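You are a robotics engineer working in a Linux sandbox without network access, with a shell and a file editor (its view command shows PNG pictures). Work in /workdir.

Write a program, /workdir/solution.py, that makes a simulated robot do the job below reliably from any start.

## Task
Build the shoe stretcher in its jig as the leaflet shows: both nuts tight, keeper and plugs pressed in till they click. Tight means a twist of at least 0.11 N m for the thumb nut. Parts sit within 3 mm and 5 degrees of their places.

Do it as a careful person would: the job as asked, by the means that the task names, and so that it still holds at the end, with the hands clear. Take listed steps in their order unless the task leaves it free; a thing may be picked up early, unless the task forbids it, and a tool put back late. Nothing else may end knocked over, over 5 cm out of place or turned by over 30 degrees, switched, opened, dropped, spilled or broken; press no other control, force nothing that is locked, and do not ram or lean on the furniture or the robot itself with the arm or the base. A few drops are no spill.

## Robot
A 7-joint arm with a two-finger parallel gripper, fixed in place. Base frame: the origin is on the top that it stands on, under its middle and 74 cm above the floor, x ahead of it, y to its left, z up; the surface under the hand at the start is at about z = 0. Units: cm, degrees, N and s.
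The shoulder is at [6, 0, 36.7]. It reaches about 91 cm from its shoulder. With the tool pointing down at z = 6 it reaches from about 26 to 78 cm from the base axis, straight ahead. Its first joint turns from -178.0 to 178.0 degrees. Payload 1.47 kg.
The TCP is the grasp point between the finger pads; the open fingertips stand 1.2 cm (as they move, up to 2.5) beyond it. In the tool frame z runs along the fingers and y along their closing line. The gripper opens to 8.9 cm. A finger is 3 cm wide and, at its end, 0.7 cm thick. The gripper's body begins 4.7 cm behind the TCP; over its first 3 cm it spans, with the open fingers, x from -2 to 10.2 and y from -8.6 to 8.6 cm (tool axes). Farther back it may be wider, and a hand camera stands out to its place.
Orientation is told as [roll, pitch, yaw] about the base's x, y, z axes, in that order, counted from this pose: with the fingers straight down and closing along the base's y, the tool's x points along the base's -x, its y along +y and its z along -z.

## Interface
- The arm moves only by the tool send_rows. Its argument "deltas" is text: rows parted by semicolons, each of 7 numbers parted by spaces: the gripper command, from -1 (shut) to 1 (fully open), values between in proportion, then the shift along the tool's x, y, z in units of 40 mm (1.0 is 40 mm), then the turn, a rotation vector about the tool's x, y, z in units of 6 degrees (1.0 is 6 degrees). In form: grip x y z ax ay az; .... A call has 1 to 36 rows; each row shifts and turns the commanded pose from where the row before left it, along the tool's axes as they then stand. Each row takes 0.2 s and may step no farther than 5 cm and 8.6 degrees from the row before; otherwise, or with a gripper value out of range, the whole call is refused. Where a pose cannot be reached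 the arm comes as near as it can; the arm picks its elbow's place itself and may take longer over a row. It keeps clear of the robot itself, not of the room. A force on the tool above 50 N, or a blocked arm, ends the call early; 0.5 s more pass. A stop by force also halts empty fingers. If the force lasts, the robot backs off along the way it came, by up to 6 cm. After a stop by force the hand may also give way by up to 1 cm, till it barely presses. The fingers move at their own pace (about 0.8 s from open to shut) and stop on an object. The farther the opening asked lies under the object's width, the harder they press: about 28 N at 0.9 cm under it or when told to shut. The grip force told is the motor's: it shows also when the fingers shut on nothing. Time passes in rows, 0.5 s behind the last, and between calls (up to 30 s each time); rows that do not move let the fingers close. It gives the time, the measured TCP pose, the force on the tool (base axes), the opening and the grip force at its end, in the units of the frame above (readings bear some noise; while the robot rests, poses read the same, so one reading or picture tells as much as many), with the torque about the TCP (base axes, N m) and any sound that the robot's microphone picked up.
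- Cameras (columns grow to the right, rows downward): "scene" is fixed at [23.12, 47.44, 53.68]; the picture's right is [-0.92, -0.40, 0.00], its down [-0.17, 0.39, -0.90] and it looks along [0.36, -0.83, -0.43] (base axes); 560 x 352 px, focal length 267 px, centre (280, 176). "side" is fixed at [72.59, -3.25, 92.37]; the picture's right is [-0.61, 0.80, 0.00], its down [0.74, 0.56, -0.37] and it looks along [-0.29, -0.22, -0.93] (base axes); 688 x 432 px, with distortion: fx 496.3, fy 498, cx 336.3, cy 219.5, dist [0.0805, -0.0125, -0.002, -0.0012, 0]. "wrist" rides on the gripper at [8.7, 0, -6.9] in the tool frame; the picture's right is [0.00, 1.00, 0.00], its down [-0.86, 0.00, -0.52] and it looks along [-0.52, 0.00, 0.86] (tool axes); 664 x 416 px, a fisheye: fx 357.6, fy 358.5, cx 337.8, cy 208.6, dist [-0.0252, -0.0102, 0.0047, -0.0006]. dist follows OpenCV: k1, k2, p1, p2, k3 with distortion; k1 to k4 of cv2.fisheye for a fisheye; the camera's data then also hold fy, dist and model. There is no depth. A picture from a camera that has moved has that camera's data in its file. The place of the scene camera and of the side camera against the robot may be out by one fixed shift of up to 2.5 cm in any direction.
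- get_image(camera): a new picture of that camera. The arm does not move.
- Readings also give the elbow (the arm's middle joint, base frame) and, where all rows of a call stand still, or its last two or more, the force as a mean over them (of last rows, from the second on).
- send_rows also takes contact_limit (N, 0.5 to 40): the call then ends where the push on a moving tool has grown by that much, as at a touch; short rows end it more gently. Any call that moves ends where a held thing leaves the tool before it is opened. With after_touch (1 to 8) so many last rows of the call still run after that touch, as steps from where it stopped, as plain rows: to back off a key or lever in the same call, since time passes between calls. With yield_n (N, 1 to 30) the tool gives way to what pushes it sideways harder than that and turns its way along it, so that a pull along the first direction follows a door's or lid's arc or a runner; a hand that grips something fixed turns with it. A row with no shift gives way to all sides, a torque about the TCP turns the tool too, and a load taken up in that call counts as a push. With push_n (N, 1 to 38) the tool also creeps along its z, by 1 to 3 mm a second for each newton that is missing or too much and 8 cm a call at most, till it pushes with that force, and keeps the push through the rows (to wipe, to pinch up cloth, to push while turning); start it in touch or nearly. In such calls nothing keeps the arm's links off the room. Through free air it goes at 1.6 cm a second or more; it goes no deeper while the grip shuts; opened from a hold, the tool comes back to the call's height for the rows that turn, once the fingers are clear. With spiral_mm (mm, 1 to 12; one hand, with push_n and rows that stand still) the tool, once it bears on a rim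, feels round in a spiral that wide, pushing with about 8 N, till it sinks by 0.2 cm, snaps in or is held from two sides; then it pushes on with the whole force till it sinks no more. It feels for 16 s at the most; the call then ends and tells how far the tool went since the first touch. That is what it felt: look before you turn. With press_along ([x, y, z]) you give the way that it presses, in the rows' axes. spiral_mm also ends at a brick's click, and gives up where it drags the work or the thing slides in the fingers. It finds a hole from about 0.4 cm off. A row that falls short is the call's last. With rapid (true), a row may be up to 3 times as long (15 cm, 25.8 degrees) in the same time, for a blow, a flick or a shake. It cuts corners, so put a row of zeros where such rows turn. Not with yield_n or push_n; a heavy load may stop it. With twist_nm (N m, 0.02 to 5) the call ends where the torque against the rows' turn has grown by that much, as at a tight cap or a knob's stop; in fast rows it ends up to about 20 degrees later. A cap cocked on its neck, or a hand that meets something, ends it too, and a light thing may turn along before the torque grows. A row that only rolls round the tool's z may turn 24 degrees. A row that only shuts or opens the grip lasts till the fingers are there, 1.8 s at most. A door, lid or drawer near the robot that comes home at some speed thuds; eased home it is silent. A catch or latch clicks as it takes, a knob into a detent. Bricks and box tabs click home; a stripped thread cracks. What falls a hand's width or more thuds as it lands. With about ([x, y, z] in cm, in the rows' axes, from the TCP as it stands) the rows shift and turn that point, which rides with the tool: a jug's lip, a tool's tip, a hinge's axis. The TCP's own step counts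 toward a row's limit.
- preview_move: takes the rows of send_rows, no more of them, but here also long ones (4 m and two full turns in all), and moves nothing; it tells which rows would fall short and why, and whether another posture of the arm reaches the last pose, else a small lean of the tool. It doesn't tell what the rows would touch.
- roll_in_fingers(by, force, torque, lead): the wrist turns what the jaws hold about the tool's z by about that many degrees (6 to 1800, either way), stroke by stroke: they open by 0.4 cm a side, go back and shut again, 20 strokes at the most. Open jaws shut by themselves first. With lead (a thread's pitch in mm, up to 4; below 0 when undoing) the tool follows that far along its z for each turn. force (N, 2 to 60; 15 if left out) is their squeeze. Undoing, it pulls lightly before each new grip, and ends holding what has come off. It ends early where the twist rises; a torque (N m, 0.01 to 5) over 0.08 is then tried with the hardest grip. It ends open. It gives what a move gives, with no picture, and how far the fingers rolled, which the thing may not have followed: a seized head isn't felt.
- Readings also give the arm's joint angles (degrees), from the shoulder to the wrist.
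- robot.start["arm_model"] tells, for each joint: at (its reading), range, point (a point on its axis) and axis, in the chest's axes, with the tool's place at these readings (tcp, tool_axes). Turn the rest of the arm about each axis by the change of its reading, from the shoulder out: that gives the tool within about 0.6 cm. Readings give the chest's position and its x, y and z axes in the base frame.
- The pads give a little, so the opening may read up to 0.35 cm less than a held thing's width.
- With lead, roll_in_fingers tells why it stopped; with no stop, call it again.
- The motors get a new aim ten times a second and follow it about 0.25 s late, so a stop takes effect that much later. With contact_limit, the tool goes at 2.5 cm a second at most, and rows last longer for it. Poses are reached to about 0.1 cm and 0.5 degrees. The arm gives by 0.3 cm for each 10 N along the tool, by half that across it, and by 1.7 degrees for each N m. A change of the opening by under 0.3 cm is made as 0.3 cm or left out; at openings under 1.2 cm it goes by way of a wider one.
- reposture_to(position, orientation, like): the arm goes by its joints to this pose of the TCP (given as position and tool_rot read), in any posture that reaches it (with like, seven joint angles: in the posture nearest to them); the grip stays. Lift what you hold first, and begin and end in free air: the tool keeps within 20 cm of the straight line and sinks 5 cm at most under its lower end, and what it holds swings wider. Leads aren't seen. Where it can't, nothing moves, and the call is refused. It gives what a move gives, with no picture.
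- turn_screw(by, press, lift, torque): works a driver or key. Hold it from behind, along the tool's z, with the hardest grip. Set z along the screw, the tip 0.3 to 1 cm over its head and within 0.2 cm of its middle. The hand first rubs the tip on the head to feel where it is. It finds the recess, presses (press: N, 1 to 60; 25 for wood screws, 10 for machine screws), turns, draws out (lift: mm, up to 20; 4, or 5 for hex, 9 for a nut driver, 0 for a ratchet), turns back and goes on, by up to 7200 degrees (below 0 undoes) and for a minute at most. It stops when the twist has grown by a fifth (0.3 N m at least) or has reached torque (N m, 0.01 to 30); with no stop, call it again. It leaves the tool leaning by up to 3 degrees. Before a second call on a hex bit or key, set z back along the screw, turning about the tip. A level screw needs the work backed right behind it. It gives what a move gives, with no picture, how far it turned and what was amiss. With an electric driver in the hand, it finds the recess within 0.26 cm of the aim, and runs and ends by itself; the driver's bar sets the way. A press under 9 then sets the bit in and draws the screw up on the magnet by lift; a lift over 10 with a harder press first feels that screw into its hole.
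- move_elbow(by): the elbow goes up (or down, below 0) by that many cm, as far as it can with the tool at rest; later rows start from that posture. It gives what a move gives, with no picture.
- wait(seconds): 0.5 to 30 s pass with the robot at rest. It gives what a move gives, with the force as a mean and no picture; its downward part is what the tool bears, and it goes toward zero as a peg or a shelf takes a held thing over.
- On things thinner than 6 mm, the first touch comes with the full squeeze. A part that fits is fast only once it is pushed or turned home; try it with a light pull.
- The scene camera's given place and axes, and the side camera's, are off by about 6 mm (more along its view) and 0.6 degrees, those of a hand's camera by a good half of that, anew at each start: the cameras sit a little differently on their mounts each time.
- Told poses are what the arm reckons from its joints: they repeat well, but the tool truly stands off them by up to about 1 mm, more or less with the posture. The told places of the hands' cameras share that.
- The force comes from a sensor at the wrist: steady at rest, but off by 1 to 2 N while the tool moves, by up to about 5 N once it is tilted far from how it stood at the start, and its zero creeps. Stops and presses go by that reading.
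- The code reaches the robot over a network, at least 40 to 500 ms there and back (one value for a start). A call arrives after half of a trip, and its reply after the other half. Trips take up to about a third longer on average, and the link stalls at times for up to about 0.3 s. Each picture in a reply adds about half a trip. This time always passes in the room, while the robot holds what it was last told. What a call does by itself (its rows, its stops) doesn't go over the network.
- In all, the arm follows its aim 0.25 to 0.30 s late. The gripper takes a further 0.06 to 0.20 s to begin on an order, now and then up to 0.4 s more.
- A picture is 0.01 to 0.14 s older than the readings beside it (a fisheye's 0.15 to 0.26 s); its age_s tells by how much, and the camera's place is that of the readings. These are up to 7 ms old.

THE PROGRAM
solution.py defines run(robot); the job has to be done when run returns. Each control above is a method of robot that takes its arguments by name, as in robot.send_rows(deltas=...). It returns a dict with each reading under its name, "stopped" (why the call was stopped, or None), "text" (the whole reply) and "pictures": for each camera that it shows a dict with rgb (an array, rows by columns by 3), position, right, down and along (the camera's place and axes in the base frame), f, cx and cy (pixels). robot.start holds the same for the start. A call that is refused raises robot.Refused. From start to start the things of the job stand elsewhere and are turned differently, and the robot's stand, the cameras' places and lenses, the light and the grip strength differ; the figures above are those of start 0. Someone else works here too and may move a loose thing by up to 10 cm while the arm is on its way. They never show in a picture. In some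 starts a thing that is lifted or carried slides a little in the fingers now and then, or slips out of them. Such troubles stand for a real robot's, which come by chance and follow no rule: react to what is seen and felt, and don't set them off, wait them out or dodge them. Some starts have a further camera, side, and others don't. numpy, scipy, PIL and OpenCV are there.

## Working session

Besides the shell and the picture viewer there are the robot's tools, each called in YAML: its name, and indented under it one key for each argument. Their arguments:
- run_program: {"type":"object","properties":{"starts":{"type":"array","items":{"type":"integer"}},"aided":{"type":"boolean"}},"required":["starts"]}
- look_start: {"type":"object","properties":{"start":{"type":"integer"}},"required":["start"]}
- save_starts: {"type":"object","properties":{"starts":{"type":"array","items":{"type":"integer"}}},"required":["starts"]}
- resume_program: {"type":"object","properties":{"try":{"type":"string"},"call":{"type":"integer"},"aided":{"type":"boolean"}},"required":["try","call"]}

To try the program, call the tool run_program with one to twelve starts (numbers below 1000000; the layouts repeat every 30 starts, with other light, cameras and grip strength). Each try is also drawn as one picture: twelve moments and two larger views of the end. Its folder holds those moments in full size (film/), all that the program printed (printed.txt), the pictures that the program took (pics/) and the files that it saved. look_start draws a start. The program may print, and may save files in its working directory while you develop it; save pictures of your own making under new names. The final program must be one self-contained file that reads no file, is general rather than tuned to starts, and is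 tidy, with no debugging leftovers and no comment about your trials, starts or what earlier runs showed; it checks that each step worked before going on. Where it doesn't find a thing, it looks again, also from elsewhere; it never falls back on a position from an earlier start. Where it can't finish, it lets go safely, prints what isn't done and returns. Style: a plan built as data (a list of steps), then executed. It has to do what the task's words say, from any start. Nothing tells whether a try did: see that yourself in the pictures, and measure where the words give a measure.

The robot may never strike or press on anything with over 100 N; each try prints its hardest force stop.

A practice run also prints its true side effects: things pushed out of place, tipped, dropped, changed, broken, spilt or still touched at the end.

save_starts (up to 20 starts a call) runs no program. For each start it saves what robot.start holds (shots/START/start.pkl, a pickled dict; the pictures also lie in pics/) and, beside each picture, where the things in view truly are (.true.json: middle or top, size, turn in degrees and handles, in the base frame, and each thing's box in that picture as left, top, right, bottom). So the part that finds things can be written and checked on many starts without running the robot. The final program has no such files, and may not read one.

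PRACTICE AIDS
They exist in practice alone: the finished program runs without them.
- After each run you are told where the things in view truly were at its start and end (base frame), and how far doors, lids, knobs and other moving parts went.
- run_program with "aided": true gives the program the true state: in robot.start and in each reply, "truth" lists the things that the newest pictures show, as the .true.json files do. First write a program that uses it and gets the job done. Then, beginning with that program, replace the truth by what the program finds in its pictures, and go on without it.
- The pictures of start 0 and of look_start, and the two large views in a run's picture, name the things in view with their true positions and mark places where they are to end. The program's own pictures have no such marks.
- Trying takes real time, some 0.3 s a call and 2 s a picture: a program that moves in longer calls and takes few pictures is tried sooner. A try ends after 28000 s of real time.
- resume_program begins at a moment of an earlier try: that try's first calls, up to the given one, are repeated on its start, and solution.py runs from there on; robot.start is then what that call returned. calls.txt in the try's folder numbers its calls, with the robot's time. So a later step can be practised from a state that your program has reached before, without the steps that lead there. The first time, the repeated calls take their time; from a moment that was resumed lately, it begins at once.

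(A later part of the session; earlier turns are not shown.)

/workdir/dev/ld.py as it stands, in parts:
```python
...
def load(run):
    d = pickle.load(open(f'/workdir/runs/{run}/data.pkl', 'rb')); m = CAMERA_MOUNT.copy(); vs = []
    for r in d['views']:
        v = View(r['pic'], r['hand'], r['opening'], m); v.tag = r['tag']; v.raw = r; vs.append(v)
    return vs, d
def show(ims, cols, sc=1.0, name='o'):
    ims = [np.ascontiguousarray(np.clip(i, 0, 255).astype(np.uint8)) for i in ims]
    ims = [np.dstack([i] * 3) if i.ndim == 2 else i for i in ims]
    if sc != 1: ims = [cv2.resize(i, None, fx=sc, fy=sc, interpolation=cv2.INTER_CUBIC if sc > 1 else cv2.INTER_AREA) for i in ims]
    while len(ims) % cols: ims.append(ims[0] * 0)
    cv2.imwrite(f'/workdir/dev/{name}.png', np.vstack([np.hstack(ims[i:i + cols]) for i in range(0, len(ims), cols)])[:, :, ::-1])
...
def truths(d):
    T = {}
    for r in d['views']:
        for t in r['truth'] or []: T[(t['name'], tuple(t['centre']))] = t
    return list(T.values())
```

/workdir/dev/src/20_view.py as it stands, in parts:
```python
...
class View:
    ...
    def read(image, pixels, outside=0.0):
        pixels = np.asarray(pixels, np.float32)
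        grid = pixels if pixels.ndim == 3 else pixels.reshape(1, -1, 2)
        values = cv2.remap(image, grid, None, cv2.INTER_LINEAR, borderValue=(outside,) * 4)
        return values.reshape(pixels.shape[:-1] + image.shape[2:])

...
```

```bash
cd /workdir && cat dev/src/00_head.py dev/src/10_arm.py dev/src/20_view.py dev/src/30_jig.py
```

```text
"""Builds the shoe stretcher in its jig. Units: cm, N and, inside the program, radians."""
import math
from dataclasses import dataclass, field

import cv2
import numpy as np
from scipy import ndimage
from scipy.optimize import least_squares
from scipy.spatial.transform import Rotation

X, Y, Z = np.eye(3)
DOWN = np.diag([-1.0, 1.0, -1.0])
rad = np.radians


class Trouble(Exception):
    """A step did not work as planned."""


def unit(v):
    v = np.asarray(v, float)
    return v / np.maximum(np.linalg.norm(v, axis=-1, keepdims=True), 1e-12)


def turn(rotvec):
    return Rotation.from_rotvec(rotvec).as_matrix()


def turn_of(matrix):
    return Rotation.from_matrix(matrix).as_rotvec()


def wrap(angle):
    return (angle + np.pi) % (2 * np.pi) - np.pi


def pose(position=(0, 0, 0), rotation=np.eye(3)):
    """A 4 x 4 pose, or a stack of them."""
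    position, rotation = np.asarray(position, float), np.asarray(rotation, float)
    out = np.zeros(np.broadcast_shapes(position.shape[:-1], rotation.shape[:-2]) + (4, 4))
    out[..., :3, :3], out[..., :3, 3], out[..., 3, 3] = rotation, position, 1.0
    return out


def flat(x, y, z=0.0, yaw=0.0):
    return pose((x, y, z), turn(Z * yaw))


def inv(T):
    back = np.swapaxes(T[..., :3, :3], -1, -2)
    return pose(-(back @ T[..., :3, 3:])[..., 0], back)


def apply(T, points):
    return np.asarray(points, float) @ np.swapaxes(T[..., :3, :3], -1, -2) + (
        T[:3, 3] if T.ndim == 2 else T[..., None, :3, 3])


def shifted(T, by):
    return pose(T[..., :3, 3] + by, T[..., :3, :3])


def yaw_of(T):
    return np.arctan2(T[..., 1, 0], T[..., 0, 0])


def tilt_of(T):
    return np.arccos(np.clip(T[..., 2, 2], -1, 1))


def gap(A, B):
    """Distance and angle between two poses."""
    return np.linalg.norm(A[:3, 3] - B[:3, 3]), np.linalg.norm(turn_of(A[:3, :3].T @ B[:3, :3]))


def between(A, B, share):
    """Poses on the straight way from A to B."""
    share = np.asarray(share, float)[:, None]
    return pose(A[:3, 3] + share * (B[:3, 3] - A[:3, 3]), A[:3, :3] @ turn(share * turn_of(A[:3, :3].T @ B[:3, :3])))


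def hand_axes(yaw, pitch=0.0, roll=0.0):
    """Tool axes: fingers down, pitched (above 0 lifts the camera), rolled, then turned about the vertical."""
    yaw, pitch, roll = (np.asarray(a, float)[..., None] for a in (yaw, pitch, roll))
    return turn(yaw * Z) @ turn(roll * X) @ turn(pitch * Y) @ DOWN


# ---------------------------------------------------------------- the arm

FULL_OPENING = 8.89
CAMERA_MOUNT = pose((8.65, 0, -6.87), [[0, -0.8563, -0.5165], [1, 0, 0], [0, -0.5165, 0.8563]])


def tip_depth(opening):
    """How far the fingertips stand beyond the TCP at an opening."""
    swing = np.arcsin(0.6448 - (FULL_OPENING - opening) / 11.0)
    return 5.5 * np.cos(swing) - 3.0


class Chain:
    """The arm's kinematics, for many postures at a time."""

    def __init__(self, start):
        model = start['arm_model']
        chest = np.array(start['chest position'], float)
        self.rest = rad(model['at'])
        self.low, self.high = rad(model['range']).T
        self.points = np.array(model['point']) + chest
        self.axes = unit(model['axis'])
        self.tool = pose(np.array(model['tcp']) + chest, turn(turn_of(np.array(model['tool_axes']).T)))
        self.shoulder = self.points[0]
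        self.cross = np.array([np.cross(np.eye(3), a) for a in self.axes])

    def forward(self, q):
        """Tool poses, and the joints' points and axes."""
        R, t = np.broadcast_to(np.eye(3), (len(q), 3, 3)), np.zeros((len(q), 3))
        points, axes = np.empty((len(q), 7, 3)), np.empty((len(q), 7, 3))
        sin, cos = np.sin(q - self.rest), np.cos(q - self.rest)
        for j, K in enumerate(self.cross):
            points[:, j], axes[:, j] = R @ self.points[j] + t, R @ self.axes[j]
            R = R @ (np.eye(3) + sin[:, j, None, None] * K + (1 - cos[:, j, None, None]) * (K @ K))
            t = points[:, j] - R @ self.points[j]
        return pose(t, R) @ self.tool, points, axes

    def azimuth(self, T):
        return np.arctan2(T[..., 1, 3] - self.shoulder[1], T[..., 0, 3] - self.shoulder[0])

    def solve(self, goals, seed=None, rounds=24):
        """Elbow-up postures for tool poses, and whether each is reached with room to spare in the joints."""
        if seed is None:
            wrist = shifted(goals, -20 * goals[:, :3, 2])
            q = np.tile(rad([0, 20, 0, 120, 0, 45, 0]), (len(goals), 1))
            q[:, 0] = self.azimuth(wrist)
            q[:, 6] = wrap(q[:, 0] - np.arctan2(-goals[:, 0, 1], goals[:, 1, 1]) + np.pi)
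        else:
            q = np.array(np.broadcast_to(seed, (len(goals), 7)))
        damping = np.diag([1, 1, 40, 1, 1, 1, 1]) * 1.5
        for _ in range(rounds):
            T, points, axes = self.forward(q)
            miss = np.c_[goals[:, :3, 3] - T[:, :3, 3], 20 * turn_of(goals[:, :3, :3] @ np.swapaxes(T[:, :3, :3], 1, 2))]
            Jt = np.concatenate([np.cross(axes, T[:, None, :3, 3] - points), 20 * axes], 2)
            pull = (Jt @ miss[..., None])[..., 0]
            pull[:, 2] -= 0.3 * damping[2, 2] * q[:, 2]
            step = np.linalg.solve(Jt @ np.swapaxes(Jt, 1, 2) + damping, pull[..., None])[..., 0]
            q = q + step * np.minimum(1, 0.5 / np.maximum(abs(step).max(1, keepdims=True), 1e-9))
            q[:, 6] = wrap(q[:, 6])
            q[:, :6] = np.clip(q[:, :6], np.maximum(self.low, rad([-175, -116, -175, 30, -175, -95, -175]))[:6], self.high[:6])
        spare = np.minimum(q - self.low, self.high - q)
        return q, (np.linalg.norm(miss, axis=1) < 0.15) & (spare.min(1) > rad(6))


# ---------------------------------------------------------------- pictures

class View:
    """One picture of the wrist camera. `mount` is shared: the camera's measured offset from its told place."""

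    def __init__(self, picture, told, opening, mount):
        self.rgb = np.asarray(picture['rgb'], np.float32)
        self.focal = np.array([picture['f'], picture.get('fy', picture['f'])])
        self.centre = np.array([picture['cx'], picture['cy']])
        self.dist = np.asarray(picture['dist'], float)
        self.hand, self.opening, self.mount = told, opening, mount
        self.size = np.array(self.rgb.shape[1::-1])
        self.cache = {}

    @property
    def camera(self):
        return self.hand @ self.mount

    @property
    def eye(self):
        return self.camera[:3, 3]

    def lens(self, angle):
        a2, k = angle * angle, self.dist
        return 1 + a2 * (k[0] + a2 * (k[1] + a2 * (k[2] + a2 * k[3])))

    def project(self, points):
        camera = self.camera
        local = (points - camera[:3, 3]) @ camera[:3, :3]
        radius = np.maximum(np.hypot(local[..., 0], local[..., 1]), 1e-9)
        angle = np.minimum(np.arctan2(radius, local[..., 2]), 1.35)
        return self.centre + self.focal * local[..., :2] * (angle * self.lens(angle) / radius)[..., None]

    def rays(self, pixels):
        m = (np.asarray(pixels, float) - self.centre) / self.focal
        bent = np.maximum(np.linalg.norm(m, axis=-1), 1e-9)
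        angle = bent
        for _ in range(6):
            angle = bent / self.lens(angle)
        return np.concatenate([m * (np.sin(angle) / bent)[..., None], np.cos(angle)[..., None]], -1) @ self.camera[:3, :3].T

    def at_height(self, pixels, z):
        rays = self.rays(pixels)
        return self.eye + rays * ((z - self.eye[2]) / np.minimum(rays[..., 2], -1e-3))[..., None]

    @staticmethod
    def read(image, pixels, outside=0.0):
        pixels = np.asarray(pixels, np.float32)
        grid = pixels if pixels.ndim == 3 else pixels.reshape(1, -1, 2)
        values = cv2.remap(image, grid, None, cv2.INTER_LINEAR, borderValue=(outside,) * 4)
        return values.reshape(pixels.shape[:-1] + image.shape[2:])

    @property
    def clear(self):
        """1 where the picture shows the room and not the fingers or the lens's rim."""
        if 'clear' not in self.cache:
            mask = np.zeros(self.rgb.shape[:2], np.uint8)
            cv2.circle(mask, tuple(int(c) for c in self.centre), 362, 1, -1)
            for piece in finger_pieces(self.opening):
                hull = cv2.convexHull(self.project(apply(self.hand, piece)).astype(np.float32))
                cv2.fillConvexPoly(mask, np.round(hull).astype(np.int32), 0)
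            self.cache['clear'] = cv2.erode(mask, np.ones((7, 7), np.uint8), borderValue=0).astype(np.float32)
        return self.cache['clear']

    def sees(self, points):
        return self.read(self.clear, self.project(points)) > 0.99

    @property
    def green(self):
        if 'green' not in self.cache:
            self.cache['green'] = self.rgb @ np.float32([-0.385, 1, -0.615])
        return self.cache['green']


def box(x, y, z):
    return np.array([(a, b, c) for a in x for b in y for c in z], float)


def finger_pieces(opening):
    """Convex pieces that cover the fingers and their links, in the tool frame."""
    half, tip = opening / 2, tip_depth(opening)
    pieces = [box((-1.5, 1.5), (half, half + 0.7), (tip, tip - 4.6)),
              box((-0.9, 0.9), (half, half + 1.45), (tip - 1.5, tip - 4.6)),
              np.r_[box((-1.6, 1.6), (half + 0.2, half + 2.2), (tip - 3.9, tip - 6.5)),
                    box((-1.6, 1.6), (half + 0.2, half + 4.6), (tip - 5.6, tip - 6.5))]]
    return [piece * (1, side, 1) for piece in pieces for side in (1, -1)]


def steepest(view, image, pixels, normals, reach):
    """Offsets along the normals to where the image falls fastest, and how fast it falls there."""
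    steps = np.arange(-reach - 1, reach + 1.1, 0.5)
    line = pixels[:, None] + steps[:, None] * normals[:, None]
    fall = -2 * ndimage.gaussian_filter1d(view.read(image, line), 1.5, axis=1, order=1, mode='nearest')
    best = np.clip((fall * (1 - 0.3 * (steps / reach) ** 2)).argmax(1), 1, len(steps) - 2)
    before, peak, after = (fall[np.arange(len(fall)), best + k] for k in (-1, 0, 1))
    offset = steps[best] + np.clip(0.25 * (before - after) / np.minimum(before - 2 * peak + after, -1e-6), -0.5, 0.5)
    return offset, np.where(abs(offset) < reach, peak, 0.0)


def image_normals(view, points, tangents, outward):
    """Pixels of edge points, and the unit normals of their edges there, pointing outward."""
    pixels = view.project(points)
    along = view.project(points + 0.02 * tangents) - pixels
    normals = unit(np.stack([along[:, 1], -along[:, 0]], 1))
    return pixels, normals * np.sign(((view.project(points + 0.02 * outward) - pixels) * normals).sum(1))[:, None]


# ---------------------------------------------------------------- the jig, and the camera's mount

JIG_TOP, POCKET_FLOOR = 1.6, 1.2
JIG_OUTLINE = np.array([(-17, -6), (17, -6), (17, 6), (-17, 6)], float)
TOE_POCKET = np.array([(-1.57, 0.82), (15.05, 0.82), (15.02, 1.36), (14.25, 2.64), (13.52, 3.34), (12.46, 3.94),
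                       (11.42, 4.27), (10.44, 4.45), (8.82, 4.57), (7.26, 4.54), (2.24, 3.99), (-1.57, 3.56)])
HEEL_POCKET = np.array([(-10.02, -2.77), (-10.02, 2.77), (-12.7, 2.77), (-13.46, 2.62), (-14.1, 2.35), (-14.9, 1.65),
                        (-15.3, 1.02), (-15.52, 0), (-15.3, -1.02), (-14.9, -1.65), (-14.1, -2.35), (-13.46, -2.62),
                        (-12.7, -2.77)])
POCKETS = [TOE_POCKET, TOE_POCKET[::-1] * (1, -1), HEEL_POCKET]


def along_polygon(polygon, step):
    """Points on a counter-clockwise polygon, with their tangents and outward normals, at z = 0."""
    points, tangents = [], []
    for a, b in zip(polygon, np.roll(polygon, -1, 0)):
        count = max(1, int(np.linalg.norm(b - a) / step))
        points += [a + (b - a) * (k + 0.5) / count for k in range(count)]
        tangents += [unit(b - a)] * count
    points, tangents = (np.c_[np.array(v), np.zeros(len(v))] for v in (points, tangents))
    return points, tangents, np.cross(tangents, Z)


JIG_EDGES = [np.concatenate(v) for v in zip(along_polygon(JIG_OUTLINE, 0.4),
                                            *(along_polygon(p[::-1], 0.4) for p in POCKETS))]


def spot_jig(views):
    """The jig's rough pose, by matching its green top in the pictures; None if they don't show it."""
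    scale, corner = 1.5, np.array([-40.0, -90.0])
    grid = np.stack(np.meshgrid(np.arange(220), np.arange(270)), -1) / scale + corner
    grid = np.concatenate([grid, np.full(grid.shape[:2] + (1,), JIG_TOP)], -1)
    votes, seen = 0.0, 1e-3
    for view in views:
        pixels = view.project(grid)
        clear = view.read(view.clear, pixels)
        votes = votes + clear * view.read(np.float32(view.green > 0.065 * view.rgb.sum(2) + 2), pixels)
        seen = seen + clear
    green = np.float32(np.where(seen > 0.5, 2 * votes / seen - 1, 0))
    best = (0.0, None)
    for yaw in rad(np.arange(0, 360, 3)):
        kernel = np.zeros((65, 65), np.float32)
        for polygon, value in [(JIG_OUTLINE * (1.12, 1.35), -1), (JIG_OUTLINE, 1)] + [(p, -1) for p in POCKETS]:
            corners = polygon @ turn(Z * yaw)[:2, :2].T * scale + 32
            cv2.fillPoly(kernel, [np.int32(corners * 16)], value, shift=4)
        kernel = np.where(kernel > 0, 0.5 / (kernel > 0).sum(), 0.5 * kernel / (kernel < 0).sum())
        _, score, _, (col, row) = cv2.minMaxLoc(cv2.filter2D(green, -1, np.float32(kernel), borderType=cv2.BORDER_CONSTANT))
        if score > best[0]:
            best = score, flat(*grid[row, col, :2], 0, yaw)
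    return best[1] if best[0] > 0.55 else None
```

```bash
cd /workdir && cat dev/src/40_space.py dev/src/50_hand.py dev/collect.py dev/ld.py
```

```text
# ---------------------------------------------------------------- free space

def filled(corners, step):
    """Points on the edges and faces of a box given by its 8 corners, in the order of box()."""
    c = corners.reshape(2, 2, 2, 3)
    counts = [max(2, math.ceil(np.linalg.norm(e - c[0, 0, 0]) / step) + 1) for e in (c[1, 0, 0], c[0, 1, 0], c[0, 0, 1])]
    share = np.stack(np.meshgrid(*(np.linspace(0, 1, n) for n in counts), indexing='ij'), -1).reshape(-1, 3)
    share = share[((share == 0) | (share == 1)).any(1)]
    weights = np.stack([1 - share, share], -1)
    return np.einsum('ni,nj,nk,ijkd->nd', weights[:, 0], weights[:, 1], weights[:, 2], c)


def ring(radius, z, count=16, at=(0, 0)):
    angle = np.arange(count) * 2 * np.pi / count
    return np.c_[at[0] + radius * np.cos(angle), at[1] + radius * np.sin(angle), np.full(count, z)]


def finger_points(opening, narrowest=None, margin=0.1):
    """Points on the fingers, over the way that they close from `opening` to `narrowest`."""
    inner = (opening if narrowest is None else narrowest) / 2
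    half, tip = opening / 2, max(tip_depth(opening), tip_depth(2 * inner))
    points = np.r_[filled(box((-1.5 - margin, 1.5 + margin), (inner, half + 0.7 + margin), (tip, tip - 1.5)), 0.45),
                   filled(box((-1.5 - margin, 1.5 + margin), (inner, half + 1.45 + margin), (tip - 1.5, tip - 4.0)), 0.8)]
    return np.r_[points, points * (1, -1, 1)]


def body_points(opening):
    """Points on the fingers' links, the gripper's body and the camera."""
    half, tip = opening / 2, tip_depth(opening)
    return np.concatenate([filled(box((-1.6, 1.6), (-half - 2.2, half + 2.2), (tip - 4.0, tip - 5.6)), 1.6),
                           filled(box((-2, 2), (-half - 4.2, half + 4.2), (tip - 5.9, -8.0)), 1.8),
                           filled(box((6.8, 10.4), (-2.2, 2.2), (-4.7, -10.0)), 1.8),
                           filled(box((3.0, 9.0), (-1.2, 1.2), (-8.5, -13.0)), 1.8),
                           filled(box((-3.0, 3.0), (-6.0, 6.0), (-8.0, -11.0)), 2.0)]
                          + [ring(4.8, z, 14) for z in np.arange(-11, -26, -2.5)])


BOWL = np.r_[ring(1.0, 0, 12), ring(0.87, -0.5, 10), ring(0.5, -0.87, 6), [-Z]]


def link_points(points):
    """Points on the undersides of the forearm and the wrist, from the joints' points of many postures."""
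    elbow, wrist, head = points[:, 3], points[:, 5], points[:, 6]
    balls = [(elbow + (wrist - elbow) * s, 7.5) for s in np.linspace(0, 1, 6)] + [((wrist + head) / 2, 6.0)]
    return np.concatenate([centre[:, None] + radius * BOWL for centre, radius in balls], 1)


class Heights:
    """The height of whatever stands at each spot of the bench."""

    CORNER, CELL, SHAPE = np.array([-40.0, -90.0]), 0.125, (1440, 1200)

    def __init__(self, floor=0.0, cells=None):
        self.cells = np.full(self.SHAPE, floor, np.float32) if cells is None else cells
        self.coarse = None

    def copy(self):
        return Heights(cells=self.cells.copy())

    def add(self, points, top=None):
        """Enters a convex piece, as high as its highest point."""
        hull = cv2.convexHull(np.float32((points[:, :2] - self.CORNER) / self.CELL))[:, 0]
        low = np.clip(np.floor(hull.min(0)).astype(int), 0, self.SHAPE[::-1])
        high = np.clip(np.ceil(hull.max(0)).astype(int) + 1, 0, self.SHAPE[::-1])
        patch = self.cells[low[1]:high[1], low[0]:high[0]]
        if patch.size:
            mask = np.zeros(patch.shape, np.uint8)
            cv2.fillConvexPoly(mask, np.int32((hull - low) * 16), 1, shift=4)
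            np.maximum(patch, mask * np.float32(points[:, 2].max() if top is None else top), out=patch)
        self.coarse = None

    def at(self, points, wide=False):
        """Heights under points; wide: the greatest within about 1 cm."""
        cells, size = self.cells, self.CELL
        if wide:
            if self.coarse is None:
                self.coarse = cv2.dilate(np.ascontiguousarray(cv2.dilate(cells, np.ones((5, 5)))[::4, ::4]), np.ones((3, 3)))
            cells, size = self.coarse, 4 * size
        index = np.rint((points[..., :2] - self.CORNER) / size).astype(int)
        return cells[np.clip(index[..., 1], 0, cells.shape[0] - 1), np.clip(index[..., 0], 0, cells.shape[1] - 1)]

    def room(self, points, wide=False):
        """The least height of each set of points over what is under them."""
        return (points[..., 2] - self.at(points, wide)).min(-1)


def robot_stand():
    """The raised plate that carries the arm, with its post, and the arm's own column."""
    return [box((-22, 15.0), (-13.5, 23.0), (10.5,)), ring(8.0, 44.0, 16, (6, 0)), box((-22, -6), (6, 23), (90.0,))]


# ---------------------------------------------------------------- moving the hand

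class Hand:
    """Moves the hand by rows and keeps track of where it is."""

    def __init__(self, robot):
        self.robot, self.chain = robot, Chain(robot.start)
        self.mount = CAMERA_MOUNT.copy()
        self.command, self.asked = 1.0, FULL_OPENING
        self.load = np.zeros((0, 3))
        self.heard = ''
        self.note(robot.start)
        self.aim = self.pose

    def note(self, reply):
        self.reply = reply
        self.pose = pose(reply['position'], Rotation.from_euler('xyz', reply['tool_rot'], degrees=True).as_matrix() @ DOWN)
        self.joints, self.opening = rad(reply['joint angles']), reply['width']
        self.force = np.array(reply['ft_force'], float)
        self.heard += ' '.join(line for line in reply['text'].lower().splitlines() if 'sound' in line or 'heard' in line)
        return reply

    def rows(self, poses, step=4.0, swing=rad(8)):
        rows, last = [], self.aim
        for goal in poses:
            far, angle = gap(last, goal)
            count = max(1, math.ceil(far / step), math.ceil(angle / swing))
            for T in between(last, goal, np.arange(1, count + 1) / count):
                move = inv(last) @ T
                rows.append([self.command, *move[:3, 3] / 4, *turn_of(move[:3, :3]) / rad(6)])
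                last = T
        return rows

    def send(self, rows, **options):
        text = '; '.join(' '.join('%.5f' % v for v in row) for row in rows)
        return self.note(self.robot.send_rows(deltas=text, **options))

    def follow(self, poses, step=4.0, swing=rad(8), **options):
        """Goes through the poses in straight lines; tells whether it came to the last one unhindered."""
        rows = self.rows(poses, step, swing)
        for first in range(0, len(rows), 36):
            if self.send(rows[first:first + 36], **options)['stopped']:
                self.aim = self.pose
                return False
        far, angle = gap(self.pose, poses[-1])
        arrived = far < 0.3 and angle < rad(1.5)
        self.aim = between(poses[-1], self.pose, [0.3])[0] if arrived else self.pose
        return arrived

    def rise(self, height, step=2.0):
        return self.follow([shifted(self.aim, Z * height)], step)

    def set_opening(self, opening):
        self.asked = float(np.clip(opening, 0, FULL_OPENING))
        self.command = 2 * self.asked / FULL_OPENING - 1
        self.send([[self.command, 0, 0, 0, 0, 0, 0]])

    def look(self):
        picture = self.robot.get_image(camera='wrist')['pictures']['wrist']
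        return View(picture, self.pose, self.opening, self.mount)

    def clearance(self, poses, q, heights, opening):
        """The least room, of fingers, load, body and arm, over the things on the bench for each pose."""
        near = np.r_[finger_points(opening)[::3], self.load]
        return np.minimum(heights.room(apply(poses, np.r_[near, body_points(opening)]), True),
                          heights.room(link_points(self.chain.forward(q)[1]), True) - 1.0)

    def exits(self, T, q, heights):
        """Free ways up from a pose, lowest first, each as (poses, last posture)."""
        out = unit(np.r_[T[:2, 3] - self.chain.shoulder[:2], 0])
        radius = np.linalg.norm(T[:2, 3] - self.chain.shoulder[:2])
        ways = []
        for lift in (0, 4, 8, 13, 20, 28, 36):
            for slide in [0, np.clip(radius, 36, 66) - radius] if lift > 4 and not 36 < radius < 66 else [0]:
                first = min(lift, 5) if slide else lift
                way = [T, shifted(T, Z * first), shifted(T, Z * lift + out * slide)]
                fine = np.concatenate([between(a, b, np.linspace(0.25, 1, 4)) for a, b in zip(way, way[1:])])
                postures, reached = self.chain.solve(fine, q, 14)
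                if reached.all() and (not slide or self.clearance(fine[3:], postures[3:], heights, self.opening).min() > 0.8):
                    ways.append((way[1:], postures[-1]))
                    break
        return ways

    def route(self, goal, q_goal, heights, margin=2.0):
        """Poses that lead up, over whatever is in the way, and down to the goal; None if there are none."""
        q_now, reached = self.chain.solve(self.aim[None])
        if not reached[0]:
            q_now = self.chain.solve(self.aim[None], self.joints * (1, 1, 0, 1, 1, 1, 1))[0]
        starts = self.exits(self.aim, q_now[0], heights) or [([self.aim], q_now[0])]
        ends = self.exits(goal, q_goal, heights)
        pairs = sorted(((a, b) for a in starts for b in ends),
                       key=lambda p: p[0][0][-1][2, 3] + p[1][0][-1][2, 3] + max(p[0][0][-1][2, 3], p[1][0][-1][2, 3]))
        for (up, qa), (down, qb) in pairs:
            count = max(2, math.ceil((abs(qb - qa) * (2.2, 2.2, 1, 1.6, 1, 1, 1)).max() / rad(7)))
            q = qa + (qb - qa) * np.linspace(0, 1, count + 1)[:, None]
            over = self.chain.forward(q)[0]
            if self.clearance(over, q, heights, self.opening).min() > margin:
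                way = [self.aim] + up + list(over[1:-1]) + down[::-1] + [goal]
                return [b for a, b in zip(way, way[1:]) if gap(a, b) > (1e-3, 0) or gap(a, b)[1] > 1e-3]
        return None

    def travel(self, goal, q_goal, heights):
        for _ in range(3):
            way = self.route(goal, q_goal, heights)
            if way is None:
                way = self.route(goal, q_goal, heights, 0.5)
            if way is None:
                raise Trouble('no free way for the hand')
            if not way or self.follow(way):
                return
            if self.reply['stopped']:
                raise Trouble('stopped on the way: %s' % self.reply['stopped'])
            self.straighten()
        raise Trouble('the hand does not come to its place')

    def straighten(self):
        """Brings the arm back to the elbow-up posture, in free air."""
        q, reached = self.chain.solve(self.pose[None])
        if reached[0] and abs(q[0] - self.joints).max() > rad(12):
            try:
                self.note(self.robot.reposture_to(position=self.reply['position'], orientation=self.reply['tool_rot'],
                                                  like=[float(a) for a in np.degrees(q[0])]))
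            except self.robot.Refused:
                return
            self.aim = self.pose

    def camera_poses(self, target, distance, slants, headings):
        """Tool poses from which the camera looks at the target, for each slant from the vertical and each heading."""
        slant, heading = (v.ravel() for v in np.meshgrid(slants, headings))
        axes = hand_axes(heading, rad(31.1) - slant)
        eye = target - distance * axes @ CAMERA_MOUNT[:3, 2]
        return pose(eye - axes @ CAMERA_MOUNT[:3, 3], axes)


import pickle
def run(robot):
    h = Hand(robot); log = open('log.txt', 'w'); data = []; truth = {}
    H = Heights(27.5)
    for p in robot_stand(): H.add(p)
    def snap(tag):
        d = robot.get_image(camera='wrist'); p = d['pictures']['wrist']
        data.append(dict(tag=tag, pic=p, hand=h.pose, aim=h.aim, opening=h.opening, truth=d.get('truth'), joints=h.joints))
        return View(p, h.pose, h.opening, h.mount)
    def view(tag, target, dist, slants, headings, heights, want=None):
        G = np.concatenate([h.camera_poses(np.array(target), d, slants, headings) for d in np.atleast_1d(dist)])
        q, ok = h.chain.solve(G); ok &= h.clearance(G, q, heights, FULL_OPENING) > 2.5
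        ok &= abs(q[:, 6]) < rad(150)
        if not ok.any(): print(tag, 'none', file=log); return None
        cam = G @ CAMERA_MOUNT
        cost = np.arccos(np.clip(-cam[:, 2, 2], -1, 1)) * 3 + (abs(q - h.joints).sum(1) * .1 if want is None else abs(wrap(yaw_of(G @ pose(rotation=DOWN)) - want)))
        i = np.where(ok, cost, 1e9).argmin()
        h.travel(G[i], q[i], heights)
        print(tag, np.degrees(q[i]).round(), np.degrees(h.joints).round(), np.round(gap(h.pose, G[i]), 3), h.reply['clock'], file=log, flush=True)
        el = h.chain.forward(q[i][None])[1][0, 3]; de = np.array(h.reply['elbow']) - el
        if np.linalg.norm(de) > 4:
            try:
                h.note(robot.move_elbow(by=float(max(1, -de[2] + 1)))); h.aim = h.pose
                print('   elbow', de.round(1), np.degrees(h.joints).round(), (np.array(h.reply['elbow']) - el).round(1), np.round(gap(h.pose, G[i]), 3), h.reply['clock'], h.reply['stopped'], file=log, flush=True)
            except robot.Refused as e: print('   refused', e, file=log)
        return snap(tag)
    try:
        if h.pose[2, 3] < 32: h.rise(32 - h.pose[2, 3])
        az = h.chain.azimuth(h.pose); heads = rad(np.arange(0, 360, 15))
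        vs = []
        for da in (0, -.8, .8):
            v = view('over', [6 + 45 * np.cos(az + da), 45 * np.sin(az + da), 0], 48, rad([0, 10]), heads, H)
            vs.append(v); J = spot_jig(vs)
            if J is not None: break
        print('jig', J[:2, 3], np.degrees(yaw_of(J)), file=log)
        jy = yaw_of(J)
        for x, w in ((-25, 1), (0, -1), (25, 1)):
            view('survey', apply(J, [x, 8, 0]), [43, 48], rad([0, 10, 20, 30]), jy + rad([-90, 90, -75, 75, -105, 105, -60, 60, -120, 120]), H, jy + w * np.pi / 2)
        H2 = Heights(4.7)
        for p in robot_stand(): H2.add(p)
        for k in range(14): H2.add(apply(J, box((-26, 26), (22 + k, 50), (7 + 2 * k,))))
        H2.add(apply(J, box((44, 90), (-5, 50), (27,))))
        for w, x, sl in ((90, 0, [10]), (-90, 0, [25, 15]), (180, 3, [20, 10]), (0, -3, [20, 10])):
            view('jig', apply(J, [x, 0, 1.6]), [21, 24], rad(sl), jy + rad(w + np.array([0, -15, 15, -30, 30])), H2, jy + rad(w))
        for d in data:
            for t in d['truth']: truth[(t['name'], tuple(t['centre']))] = t
        for t in truth.values():
            odd = t['tilt'] > 3 or t['name'] in ('toe half', 'heel block', 'spreader spindle')
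            if t['name'].split()[-1] in 'half plug nut keeper block spindle link' and t['name'] != 'knurled nut' and (odd or np.random.rand() < .35):
                big = t['name'] in ('toe half', 'spreader spindle'); w0 = np.random.rand() * 6.28
                view(t['name'], t['centre'], [22, 27] if big else [18, 22, 27], rad([15, 25, 35]), heads, H2, w0)
                view(t['name'], t['centre'], [22, 27] if big else [18, 22, 27], rad([35, 45]), heads, H2, float(yaw_of(h.pose @ pose(rotation=DOWN))) + 1.6)
                if t['name'] in ('spreader spindle',) or (t['tilt'] > 80 and np.random.rand() < .5):
                    c = np.array(t['centre']) + (8 * np.array([np.cos(rad(t['yaw'])), np.sin(rad(t['yaw'])), 0]) if big else 0)
                    view('low ' + t['name'], c, [24, 27], rad([66]), heads, H2, rad(t['yaw']) + np.random.choice([np.pi, np.pi / 2, -np.pi / 2]))
    except Exception:
        import traceback; traceback.print_exc(file=log); print('FAILED')
    pickle.dump(dict(views=data, jig=J), open('data.pkl', 'wb')); log.close()
import pickle, glob, sys, time, os
for f in sorted(glob.glob('/workdir/dev/src/*.py')): exec(compile(open(f).read(), f, 'exec'))
np.set_printoptions(precision=3, suppress=True, linewidth=200)
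def load(run):
    d = pickle.load(open(f'/workdir/runs/{run}/data.pkl', 'rb')); m = CAMERA_MOUNT.copy(); vs = []
    for r in d['views']:
        v = View(r['pic'], r['hand'], r['opening'], m); v.tag = r['tag']; v.raw = r; vs.append(v)
    return vs, d
def show(ims, cols, sc=1.0, name='o'):
    ims = [np.ascontiguousarray(np.clip(i, 0, 255).astype(np.uint8)) for i in ims]
    ims = [np.dstack([i] * 3) if i.ndim == 2 else i for i in ims]
    if sc != 1: ims = [cv2.resize(i, None, fx=sc, fy=sc, interpolation=cv2.INTER_CUBIC if sc > 1 else cv2.INTER_AREA) for i in ims]
    while len(ims) % cols: ims.append(ims[0] * 0)
    cv2.imwrite(f'/workdir/dev/{name}.png', np.vstack([np.hstack(ims[i:i + cols]) for i in range(0, len(ims), cols)])[:, :, ::-1])
def crop(v, P, half=40, sc=4):
    u = v.project(np.array(P, float)); g = np.stack(np.meshgrid(*[(np.arange(2 * half * sc) + .5) / sc - half] * 2), -1) + u
    return cv2.remap(v.rgb, np.float32(g), None, cv2.INTER_CUBIC), lambda px: (px - u + half) * sc - .5
def truths(d):
    T = {}
    for r in d['views']:
        for t in r['truth'] or []: T[(t['name'], tuple(t['centre']))] = t
    return list(T.values())
```

```bash
cd /workdir/dev && cat jigfit.py | head -70; python -c "
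exec(open('ld.py').read())
for r in ['007_start3','007_start28','008_start6','008_start12','008_start20']:
    vs,d=load(r); print(r,[ (i,v.tag) for i,v in enumerate(vs)])
ims=[]
for r in ['007_start3','007_start28','008_start6','008_start12','008_start20']:
    vs,d=load(r)
    ims+=[v.rgb for v in vs if v.tag.startswith('low')]
print(len(ims)); show(ims[:6],2,1.2)
"
```

```text
import sys; sys.path.insert(0,'/workdir/dev')
from vt import *
np.set_printoptions(precision=3,suppress=True,linewidth=200)
vs=[V(f'/workdir/runs/006_start27/j{i}.pkl') for i in range(16)]
MR=np.array([[0,-.8563,-.5165],[1,0,0],[0,-.5165,.8563]]); MT=np.array([8.65,0,-6.87])
mode=sys.argv[1]
for v in vs:
    if mode in('tool','tp'): v.o0=v.d['p']+v.d['R']@MT
    if mode=='tool': v.C0=v.d['R']@MR
    im=v.rgb.astype(np.float32); v.g=im[...,1]-.385*im[...,0]-.615*im[...,2]; v.set(np.zeros(6))
def poly(P,step=0.25):
    P=np.array(P,float); out=[];nr=[];ids=[]
    for i in range(len(P)):
        a,b=P[i],P[(i+1)%len(P)]; L=np.linalg.norm(b-a); n=max(1,int(L/step)); t=(b-a)/L
        for k in range(n): out.append(a+(b-a)*(k+.5)/n); nr.append([t[1],-t[0]]); ids.append(i)
    return np.array(out),np.array(nr),np.array(ids)
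outer=[(-18,-6.27),(18,-6.27),(18,6.27),(-18,6.27)]
toe=[(-1.3,3.75),(3,4.2),(7,4.6),(9,4.72),(11.5,4.55),(13.3,3.95),(14.5,3.1),(15.4,2.1),(15.95,1.2),(15.95,.87),(-1.3,.87)]
heel=[(-10.15,2.87),(-10.15,-2.87),(-13.1,-2.87),(-14.3,-2.6),(-15.3,-1.8),(-15.9,-.7),(-15.9,.7),(-15.3,1.8),(-14.3,2.6),(-13.1,2.87)]
parts=[poly(outer),poly(toe),poly([(x,-y) for x,y in toe[::-1]]),poly(heel)]
M=np.vstack([p[0] for p in parts]); N=np.vstack([p[1] for p in parts]); 
a=np.radians(-135); c=np.array([48,16.5,0])+Rz(a)@[-5.95,-2.72,0]
x=np.array([c[0],c[1],1.2,a,0,0,0,0,0,0,0,0])
def pts(x,M): return np.c_[M,np.zeros(len(M))]@Rz(x[3]).T+x[:3]
def search(v,x,reach):
    v.set(x[4:]); uv=v.proj(pts(x,M)); T=np.c_[-N[:,1],N[:,0]]; t=v.proj(pts(x,M+.05*T))-uv; n=np.c_[t[:,1],-t[:,0]]; n/=np.linalg.norm(n,axis=1)[:,None]
    d=v.proj(pts(x,M+.05*N))-uv; n*=np.sign((n*d).sum(1))[:,None]; sc=(n*d).sum(1)/.05
    s=np.arange(-reach-1,reach+1.1,.5); q=(uv[:,None]+s[None,:,None]*n[:,None]).astype(np.float32)
    pr=cv2.remap(v.g,q[...,0],q[...,1],cv2.INTER_CUBIC,borderValue=np.nan); br=cv2.remap(v.rgb.max(2).astype(np.float32),q[...,0],q[...,1],cv2.INTER_LINEAR)
    g=-ndi.gaussian_filter1d(pr,1.5,axis=1,order=1,mode='nearest'); ok=np.isfinite(g).all(1); g=np.nan_to_num(g)
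    i=np.clip(g.argmax(1),1,len(s)-2); r=np.arange(len(M)); a,b,c=g[r,i-1],g[r,i],g[r,i+1]
    off=s[i]+.5*.5*(a-c)/np.minimum(a-2*b+c,-1e-6); ok&=(b>2)&(abs(off)<reach)&(uv[:,0]>5)&(uv[:,0]<658)&(uv[:,1]>5)&(uv[:,1]<410)
    return uv+off[:,None]*n,n,ok,sc,off
for it,reach in enumerate([12,8,5,4,3,3,3,3]):
    obs=[search(v,x,reach) for v in vs]
    def res(x):
        r=[]
        for v,(q,n,ok,sc,_) in zip(vs,obs):
            v.set(x[4:]); r.append(((v.proj(pts(x,M[ok]))-q[ok])*n[ok]).sum(1))
        return np.concatenate(r+[x[10:]*float(sys.argv[2])])
    x=least_squares(res,x,loss='soft_l1',f_scale=.3).x
    obs=[search(v,x,reach) for v in vs]
    D=np.array([np.where(o[2],o[4]/o[3],np.nan) for o in obs]); dm=np.nan_to_num(np.nanmedian(D,0))
    M=M+N*ndi.median_filter(dm,3)[:,None]
    r=res(x)
print(x[:3],np.degrees(x[3]),x[4:7],np.degrees(x[7:10]),x[10:],'mad',np.median(abs(r)))
obs=[search(v,x,3) for v in vs]
print(np.array([np.median(abs(o[4][o[2]])) for o in obs]))
pickle.dump((x,M,N,[len(p[0]) for p in parts]),open(f'/workdir/dev/jig_{mode}.pkl','wb'))
# per-view free poses with scale
for rep in range(4):
    def search2(v,x,dv,reach):
        o0,C0=v.o0,v.C0; v.o0=o0+dv[:3]; v.C0=Rot.from_rotvec(dv[3:]).as_matrix()@C0; r=search(v,x,reach); v.o0,v.C0=o0,C0; return r
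    if rep==0: dv=np.zeros((16,6)); 
    obs=[search2(v,x,d,3) for v,d in zip(vs,dv)]
    def res2(y):
        x=y[:12]; sc=y[12]; r=[]
        for v,(q,n,ok,_,_),d in zip(vs,obs,y[13:].reshape(-1,6)):
            v.set(x[4:]); v.o=v.o+d[:3]; v.C=Rot.from_rotvec(d[3:]).as_matrix()@v.C; r.append(((v.proj(pts(x,M[ok]*(1+sc)))-q[ok])*n[ok]).sum(1))
        return np.concatenate(r+[x[10:]*float(sys.argv[2]),(y[13:].reshape(-1,6)/[.03,.03,.03,.001,.001,.001]).ravel()*.5])
    y=least_squares(res2,np.r_[x,0,dv.ravel()],loss='soft_l1',f_scale=.5,x_scale='jac').x; x=y[:12]; M=M*(1+y[12]); dv=y[13:].reshape(-1,6)
    obs=[search2(v,x,d,3) for v,d in zip(vs,dv)]
    D=np.array([np.where(o[2],o[4]/o[3],np.nan) for o in obs]); dm=np.nan_to_num(np.nanmedian(D,0)); M=M+N*ndi.median_filter(dm,3)[:,None]
print(x[:3],np.degrees(x[3]),x[4:7],np.degrees(x[7:10]),x[10:],y[12])
print(np.array([np.median(abs(o[4][o[2]])) for o in obs])); print('std',dv[:,:3].std(0),np.degrees(dv[:,3:].std(0)))
if len(sys.argv)>3: print(np.c_[dv[:,:3],np.degrees(dv[:,3:])])
pickle.dump((x,M,N,[len(p[0]) for p in parts]),open(f'/workdir/dev/jig_{mode}.pkl','wb'))
007_start3 [(0, 'over'), (1, 'over'), (2, 'over'), (3, 'survey'), (4, 'survey'), (5, 'survey'), (6, 'jig'), (7, 'jig'), (8, 'jig'), (9, 'jig'), (10, 'toe half'), (11, 'toe half'), (12, 'toe half'), (13, 'toe half'), (14, 'heel block'), (15, 'heel block'), (16, 'spreader spindle'), (17, 'spreader spindle'), (18, 'brass keeper'), (19, 'brass keeper'), (20, 'bunion plug'), (21, 'bunion plug'), (22, 'thumb nut'), (23, 'thumb nut'), (24, 'bunion plug'), (25, 'bunion plug')]
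007_start28 [(0, 'over'), (1, 'survey'), (2, 'survey'), (3, 'survey'), (4, 'jig'), (5, 'jig'), (6, 'jig'), (7, 'jig'), (8, 'toe half'), (9, 'toe half'), (10, 'toe half'), (11, 'toe half'), (12, 'spreader spindle'), (13, 'spreader spindle'), (14, 'bunion plug'), (15, 'bunion plug'), (16, 'bunion plug'), (17, 'bunion plug'), (18, 'thumb nut'), (19, 'thumb nut'), (20, 'bunion plug'), (21, 'bunion plug'), (22, 'bunion plug'), (23, 'bunion plug')]
008_start6 [(0, 'over'), (1, 'over'), (2, 'over'), (3, 'survey'), (4, 'survey'), (5, 'survey'), (6, 'jig'), (7, 'jig'), (8, 'jig'), (9, 'jig'), (10, 'toe half'), (11, 'toe half'), (12, 'toe half'), (13, 'toe half'), (14, 'heel block'), (15, 'heel block'), (16, 'spreader spindle'), (17, 'spreader spindle'), (18, 'low spreader spindle'), (19, 'toe link'), (20, 'toe link'), (21, 'brass keeper'), (22, 'brass keeper'), (23, 'low brass keeper'), (24, 'bunion plug'), (25, 'bunion plug'), (26, 'low bunion plug'), (27, 'bunion plug'), (28, 'bunion plug')]
008_start12 [(0, 'over'), (1, 'survey'), (2, 'survey'), (3, 'survey'), (4, 'jig'), (5, 'toe half'), (6, 'toe half'), (7, 'toe half'), (8, 'heel block'), (9, 'heel block'), (10, 'spreader spindle'), (11, 'spreader spindle'), (12, 'low spreader spindle'), (13, 'brass keeper'), (14, 'brass keeper'), (15, 'bunion plug'), (16, 'bunion plug'), (17, 'bunion plug'), (18, 'bunion plug')]
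008_start20 [(0, 'over'), (1, 'survey'), (2, 'survey'), (3, 'survey'), (4, 'jig'), (5, 'jig'), (6, 'jig'), (7, 'jig'), (8, 'toe half'), (9, 'toe half'), (10, 'toe half'), (11, 'toe half'), (12, 'heel block'), (13, 'heel block'), (14, 'spreader spindle'), (15, 'spreader spindle'), (16, 'low spreader spindle'), (17, 'brass keeper'), (18, 'brass keeper'), (19, 'bunion plug'), (20, 'bunion plug'), (21, 'thumb nut'), (22, 'thumb nut'), (23, 'bunion plug'), (24, 'bunion plug')]
5
```

View /workdir/dev/o.png

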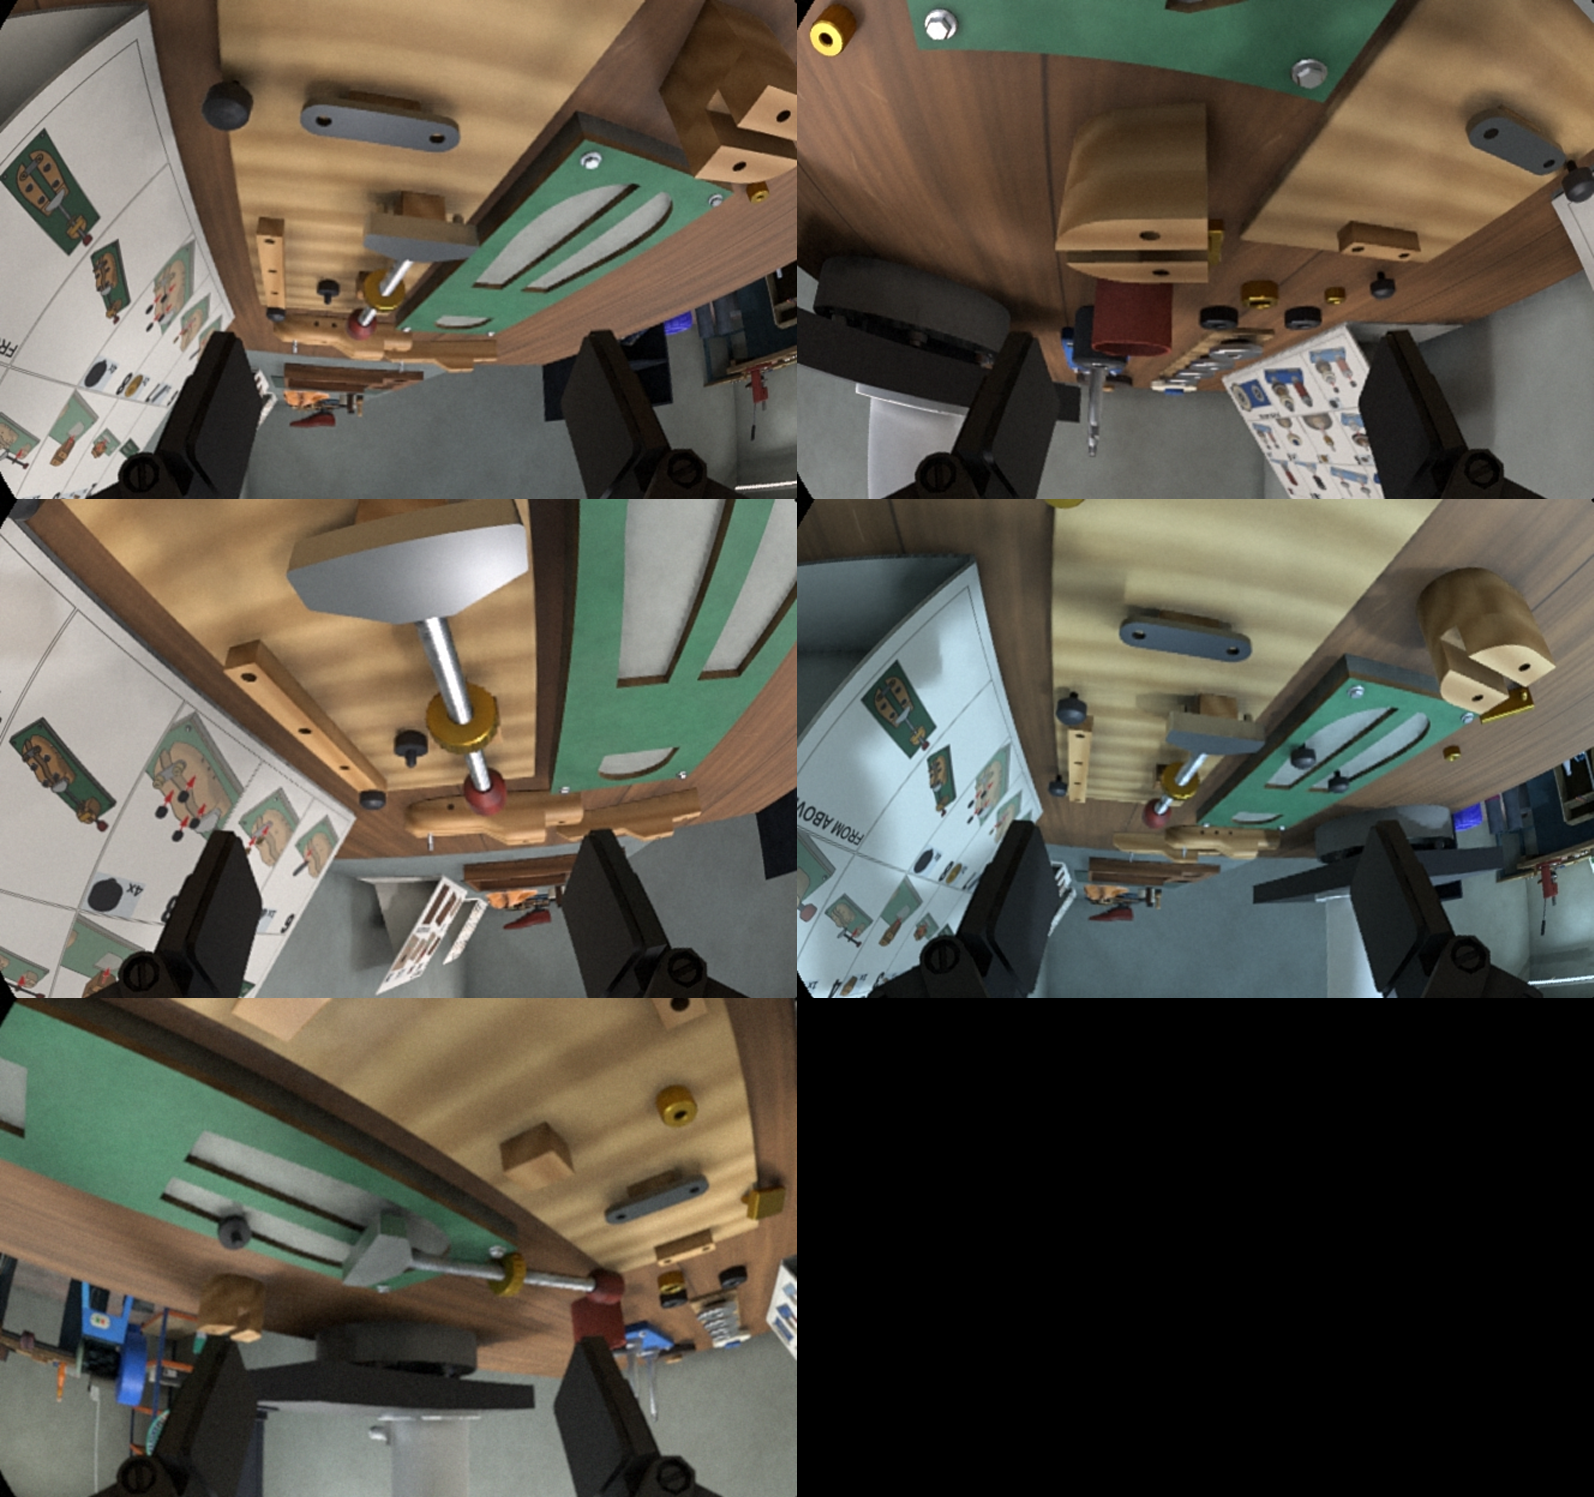

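```bash
cd /workdir/dev && python -c "
exec(open('ld.py').read())
ims=[]
for r in ['007_start3','007_start28','008_start12','008_start20']:
    vs,d=load(r)
    ims+=[v.rgb for v in vs if v.tag.startswith('survey')]
show(ims,3,1.0)
for t in truths(d): print(t)
"
```

```text
{'name': 'toe half', 'centre': [28.6, 56.8, 2.2], 'size': [16.5, 3.6, 4.3], 'yaw': 18.0, 'tilt': 0, 'foot_top_z': [0.0, 4.3]}
{'name': 'toe half', 'centre': [31.3, 65.6, 2.2], 'size': [16.5, 3.6, 4.3], 'yaw': -4.0, 'tilt': 0, 'foot_top_z': [0.0, 4.3]}
{'name': 'heel block', 'centre': [6.4, 26.4, 2.3], 'size': [5.4, 5.4, 4.6], 'yaw': -178.0, 'tilt': 0, 'foot_top_z': [0.0, 4.6]}
{'name': 'spreader spindle', 'centre': [29.1, 17.3, 2.5], 'size': [21.6, 5.8, 3.0], 'yaw': 109.0, 'tilt': 7, 'foot_top_z': [0.2, 4.8]}
{'name': 'toe link', 'centre': [39.5, 19.5, 1.9], 'size': [1.8, 6.2, 0.4], 'yaw': -90.0, 'tilt': 0, 'foot_top_z': [1.7, 2.1]}
{'name': 'brass keeper', 'centre': [46.2, 12.5, 1.1], 'size': [1.8, 4.6, 1.7], 'yaw': -128.0, 'tilt': 46, 'foot_top_z': [-0.6, 2.9]}
{'name': 'thumb nut', 'centre': [42.4, 25.6, 1.3], 'size': [1.7, 1.7, 1.0], 'yaw': -156.0, 'tilt': 0, 'foot_top_z': [0.8, 1.8]}
{'name': 'bunion plug', 'centre': [44.5, 64.9, 1.0], 'size': [1.9, 1.9, 2.0], 'yaw': 80.0, 'tilt': 0, 'foot_top_z': [0.0, 2.0]}
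{'name': 'bunion plug', 'centre': [37.7, 71.0, 1.0], 'size': [1.9, 1.9, 2.0], 'yaw': 32.0, 'tilt': 0, 'foot_top_z': [0.0, 2.0]}
{'name': 'thumb nut', 'centre': [41.6, 42.1, 1.3], 'size': [1.7, 1.7, 1.0], 'yaw': -38.0, 'tilt': 0, 'foot_top_z': [0.8, 1.8]}
{'name': 'bunion plug', 'centre': [21.2, 32.8, 2.3], 'size': [1.9, 1.9, 2.0], 'yaw': 30.0, 'tilt': 139, 'foot_top_z': [0.7, 3.9]}
{'name': 'bunion plug', 'centre': [44.1, 57.8, 1.0], 'size': [1.9, 1.9, 2.0], 'yaw': -82.0, 'tilt': 0, 'foot_top_z': [0.0, 2.0]}
{'name': 'leaflet', 'centre': [59.2, 41.9, 13.3], 'size': [42.0, 19.3, 26.5], 'yaw': -91.0, 'tilt': 0, 'foot_top_z': [0.0, 26.5]}
{'name': 'parts board', 'centre': [39.2, 28.2, 1.3], 'size': [43.5, 13.5, 2.5], 'yaw': -90.0, 'tilt': 0, 'foot_top_z': [0.0, 2.5]}
{'name': 'sanding sleeve', 'centre': [27.5, -2.8, 2.5], 'size': [5.6, 5.6, 5.0], 'yaw': -90.0, 'tilt': 0, 'foot_top_z': [0.0, 5.0]}
{'name': 'brass spacer', 'centre': [36.5, -1.0, 0.7], 'size': [2.8, 2.8, 1.4], 'yaw': -90.0, 'tilt': 0, 'foot_top_z': [0.0, 1.4]}
{'name': 'knurled nut', 'centre': [35.5, -8.0, 0.7], 'size': [3.4, 3.4, 1.4], 'yaw': -90.0, 'tilt': 0, 'foot_top_z': [0.0, 1.4]}
{'name': 'knurled nut', 'centre': [43.0, -6.5, 0.7], 'size': [3.4, 3.4, 1.4], 'yaw': -90.0, 'tilt': 0, 'foot_top_z': [0.0, 1.4]}
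{'name': 'shine caddy', 'centre': [28.5, 109.0, 1.6], 'size': [25.0, 29.5, 3.2], 'yaw': -90.0, 'tilt': 0, 'foot_top_z': [0.0, 3.2]}
```

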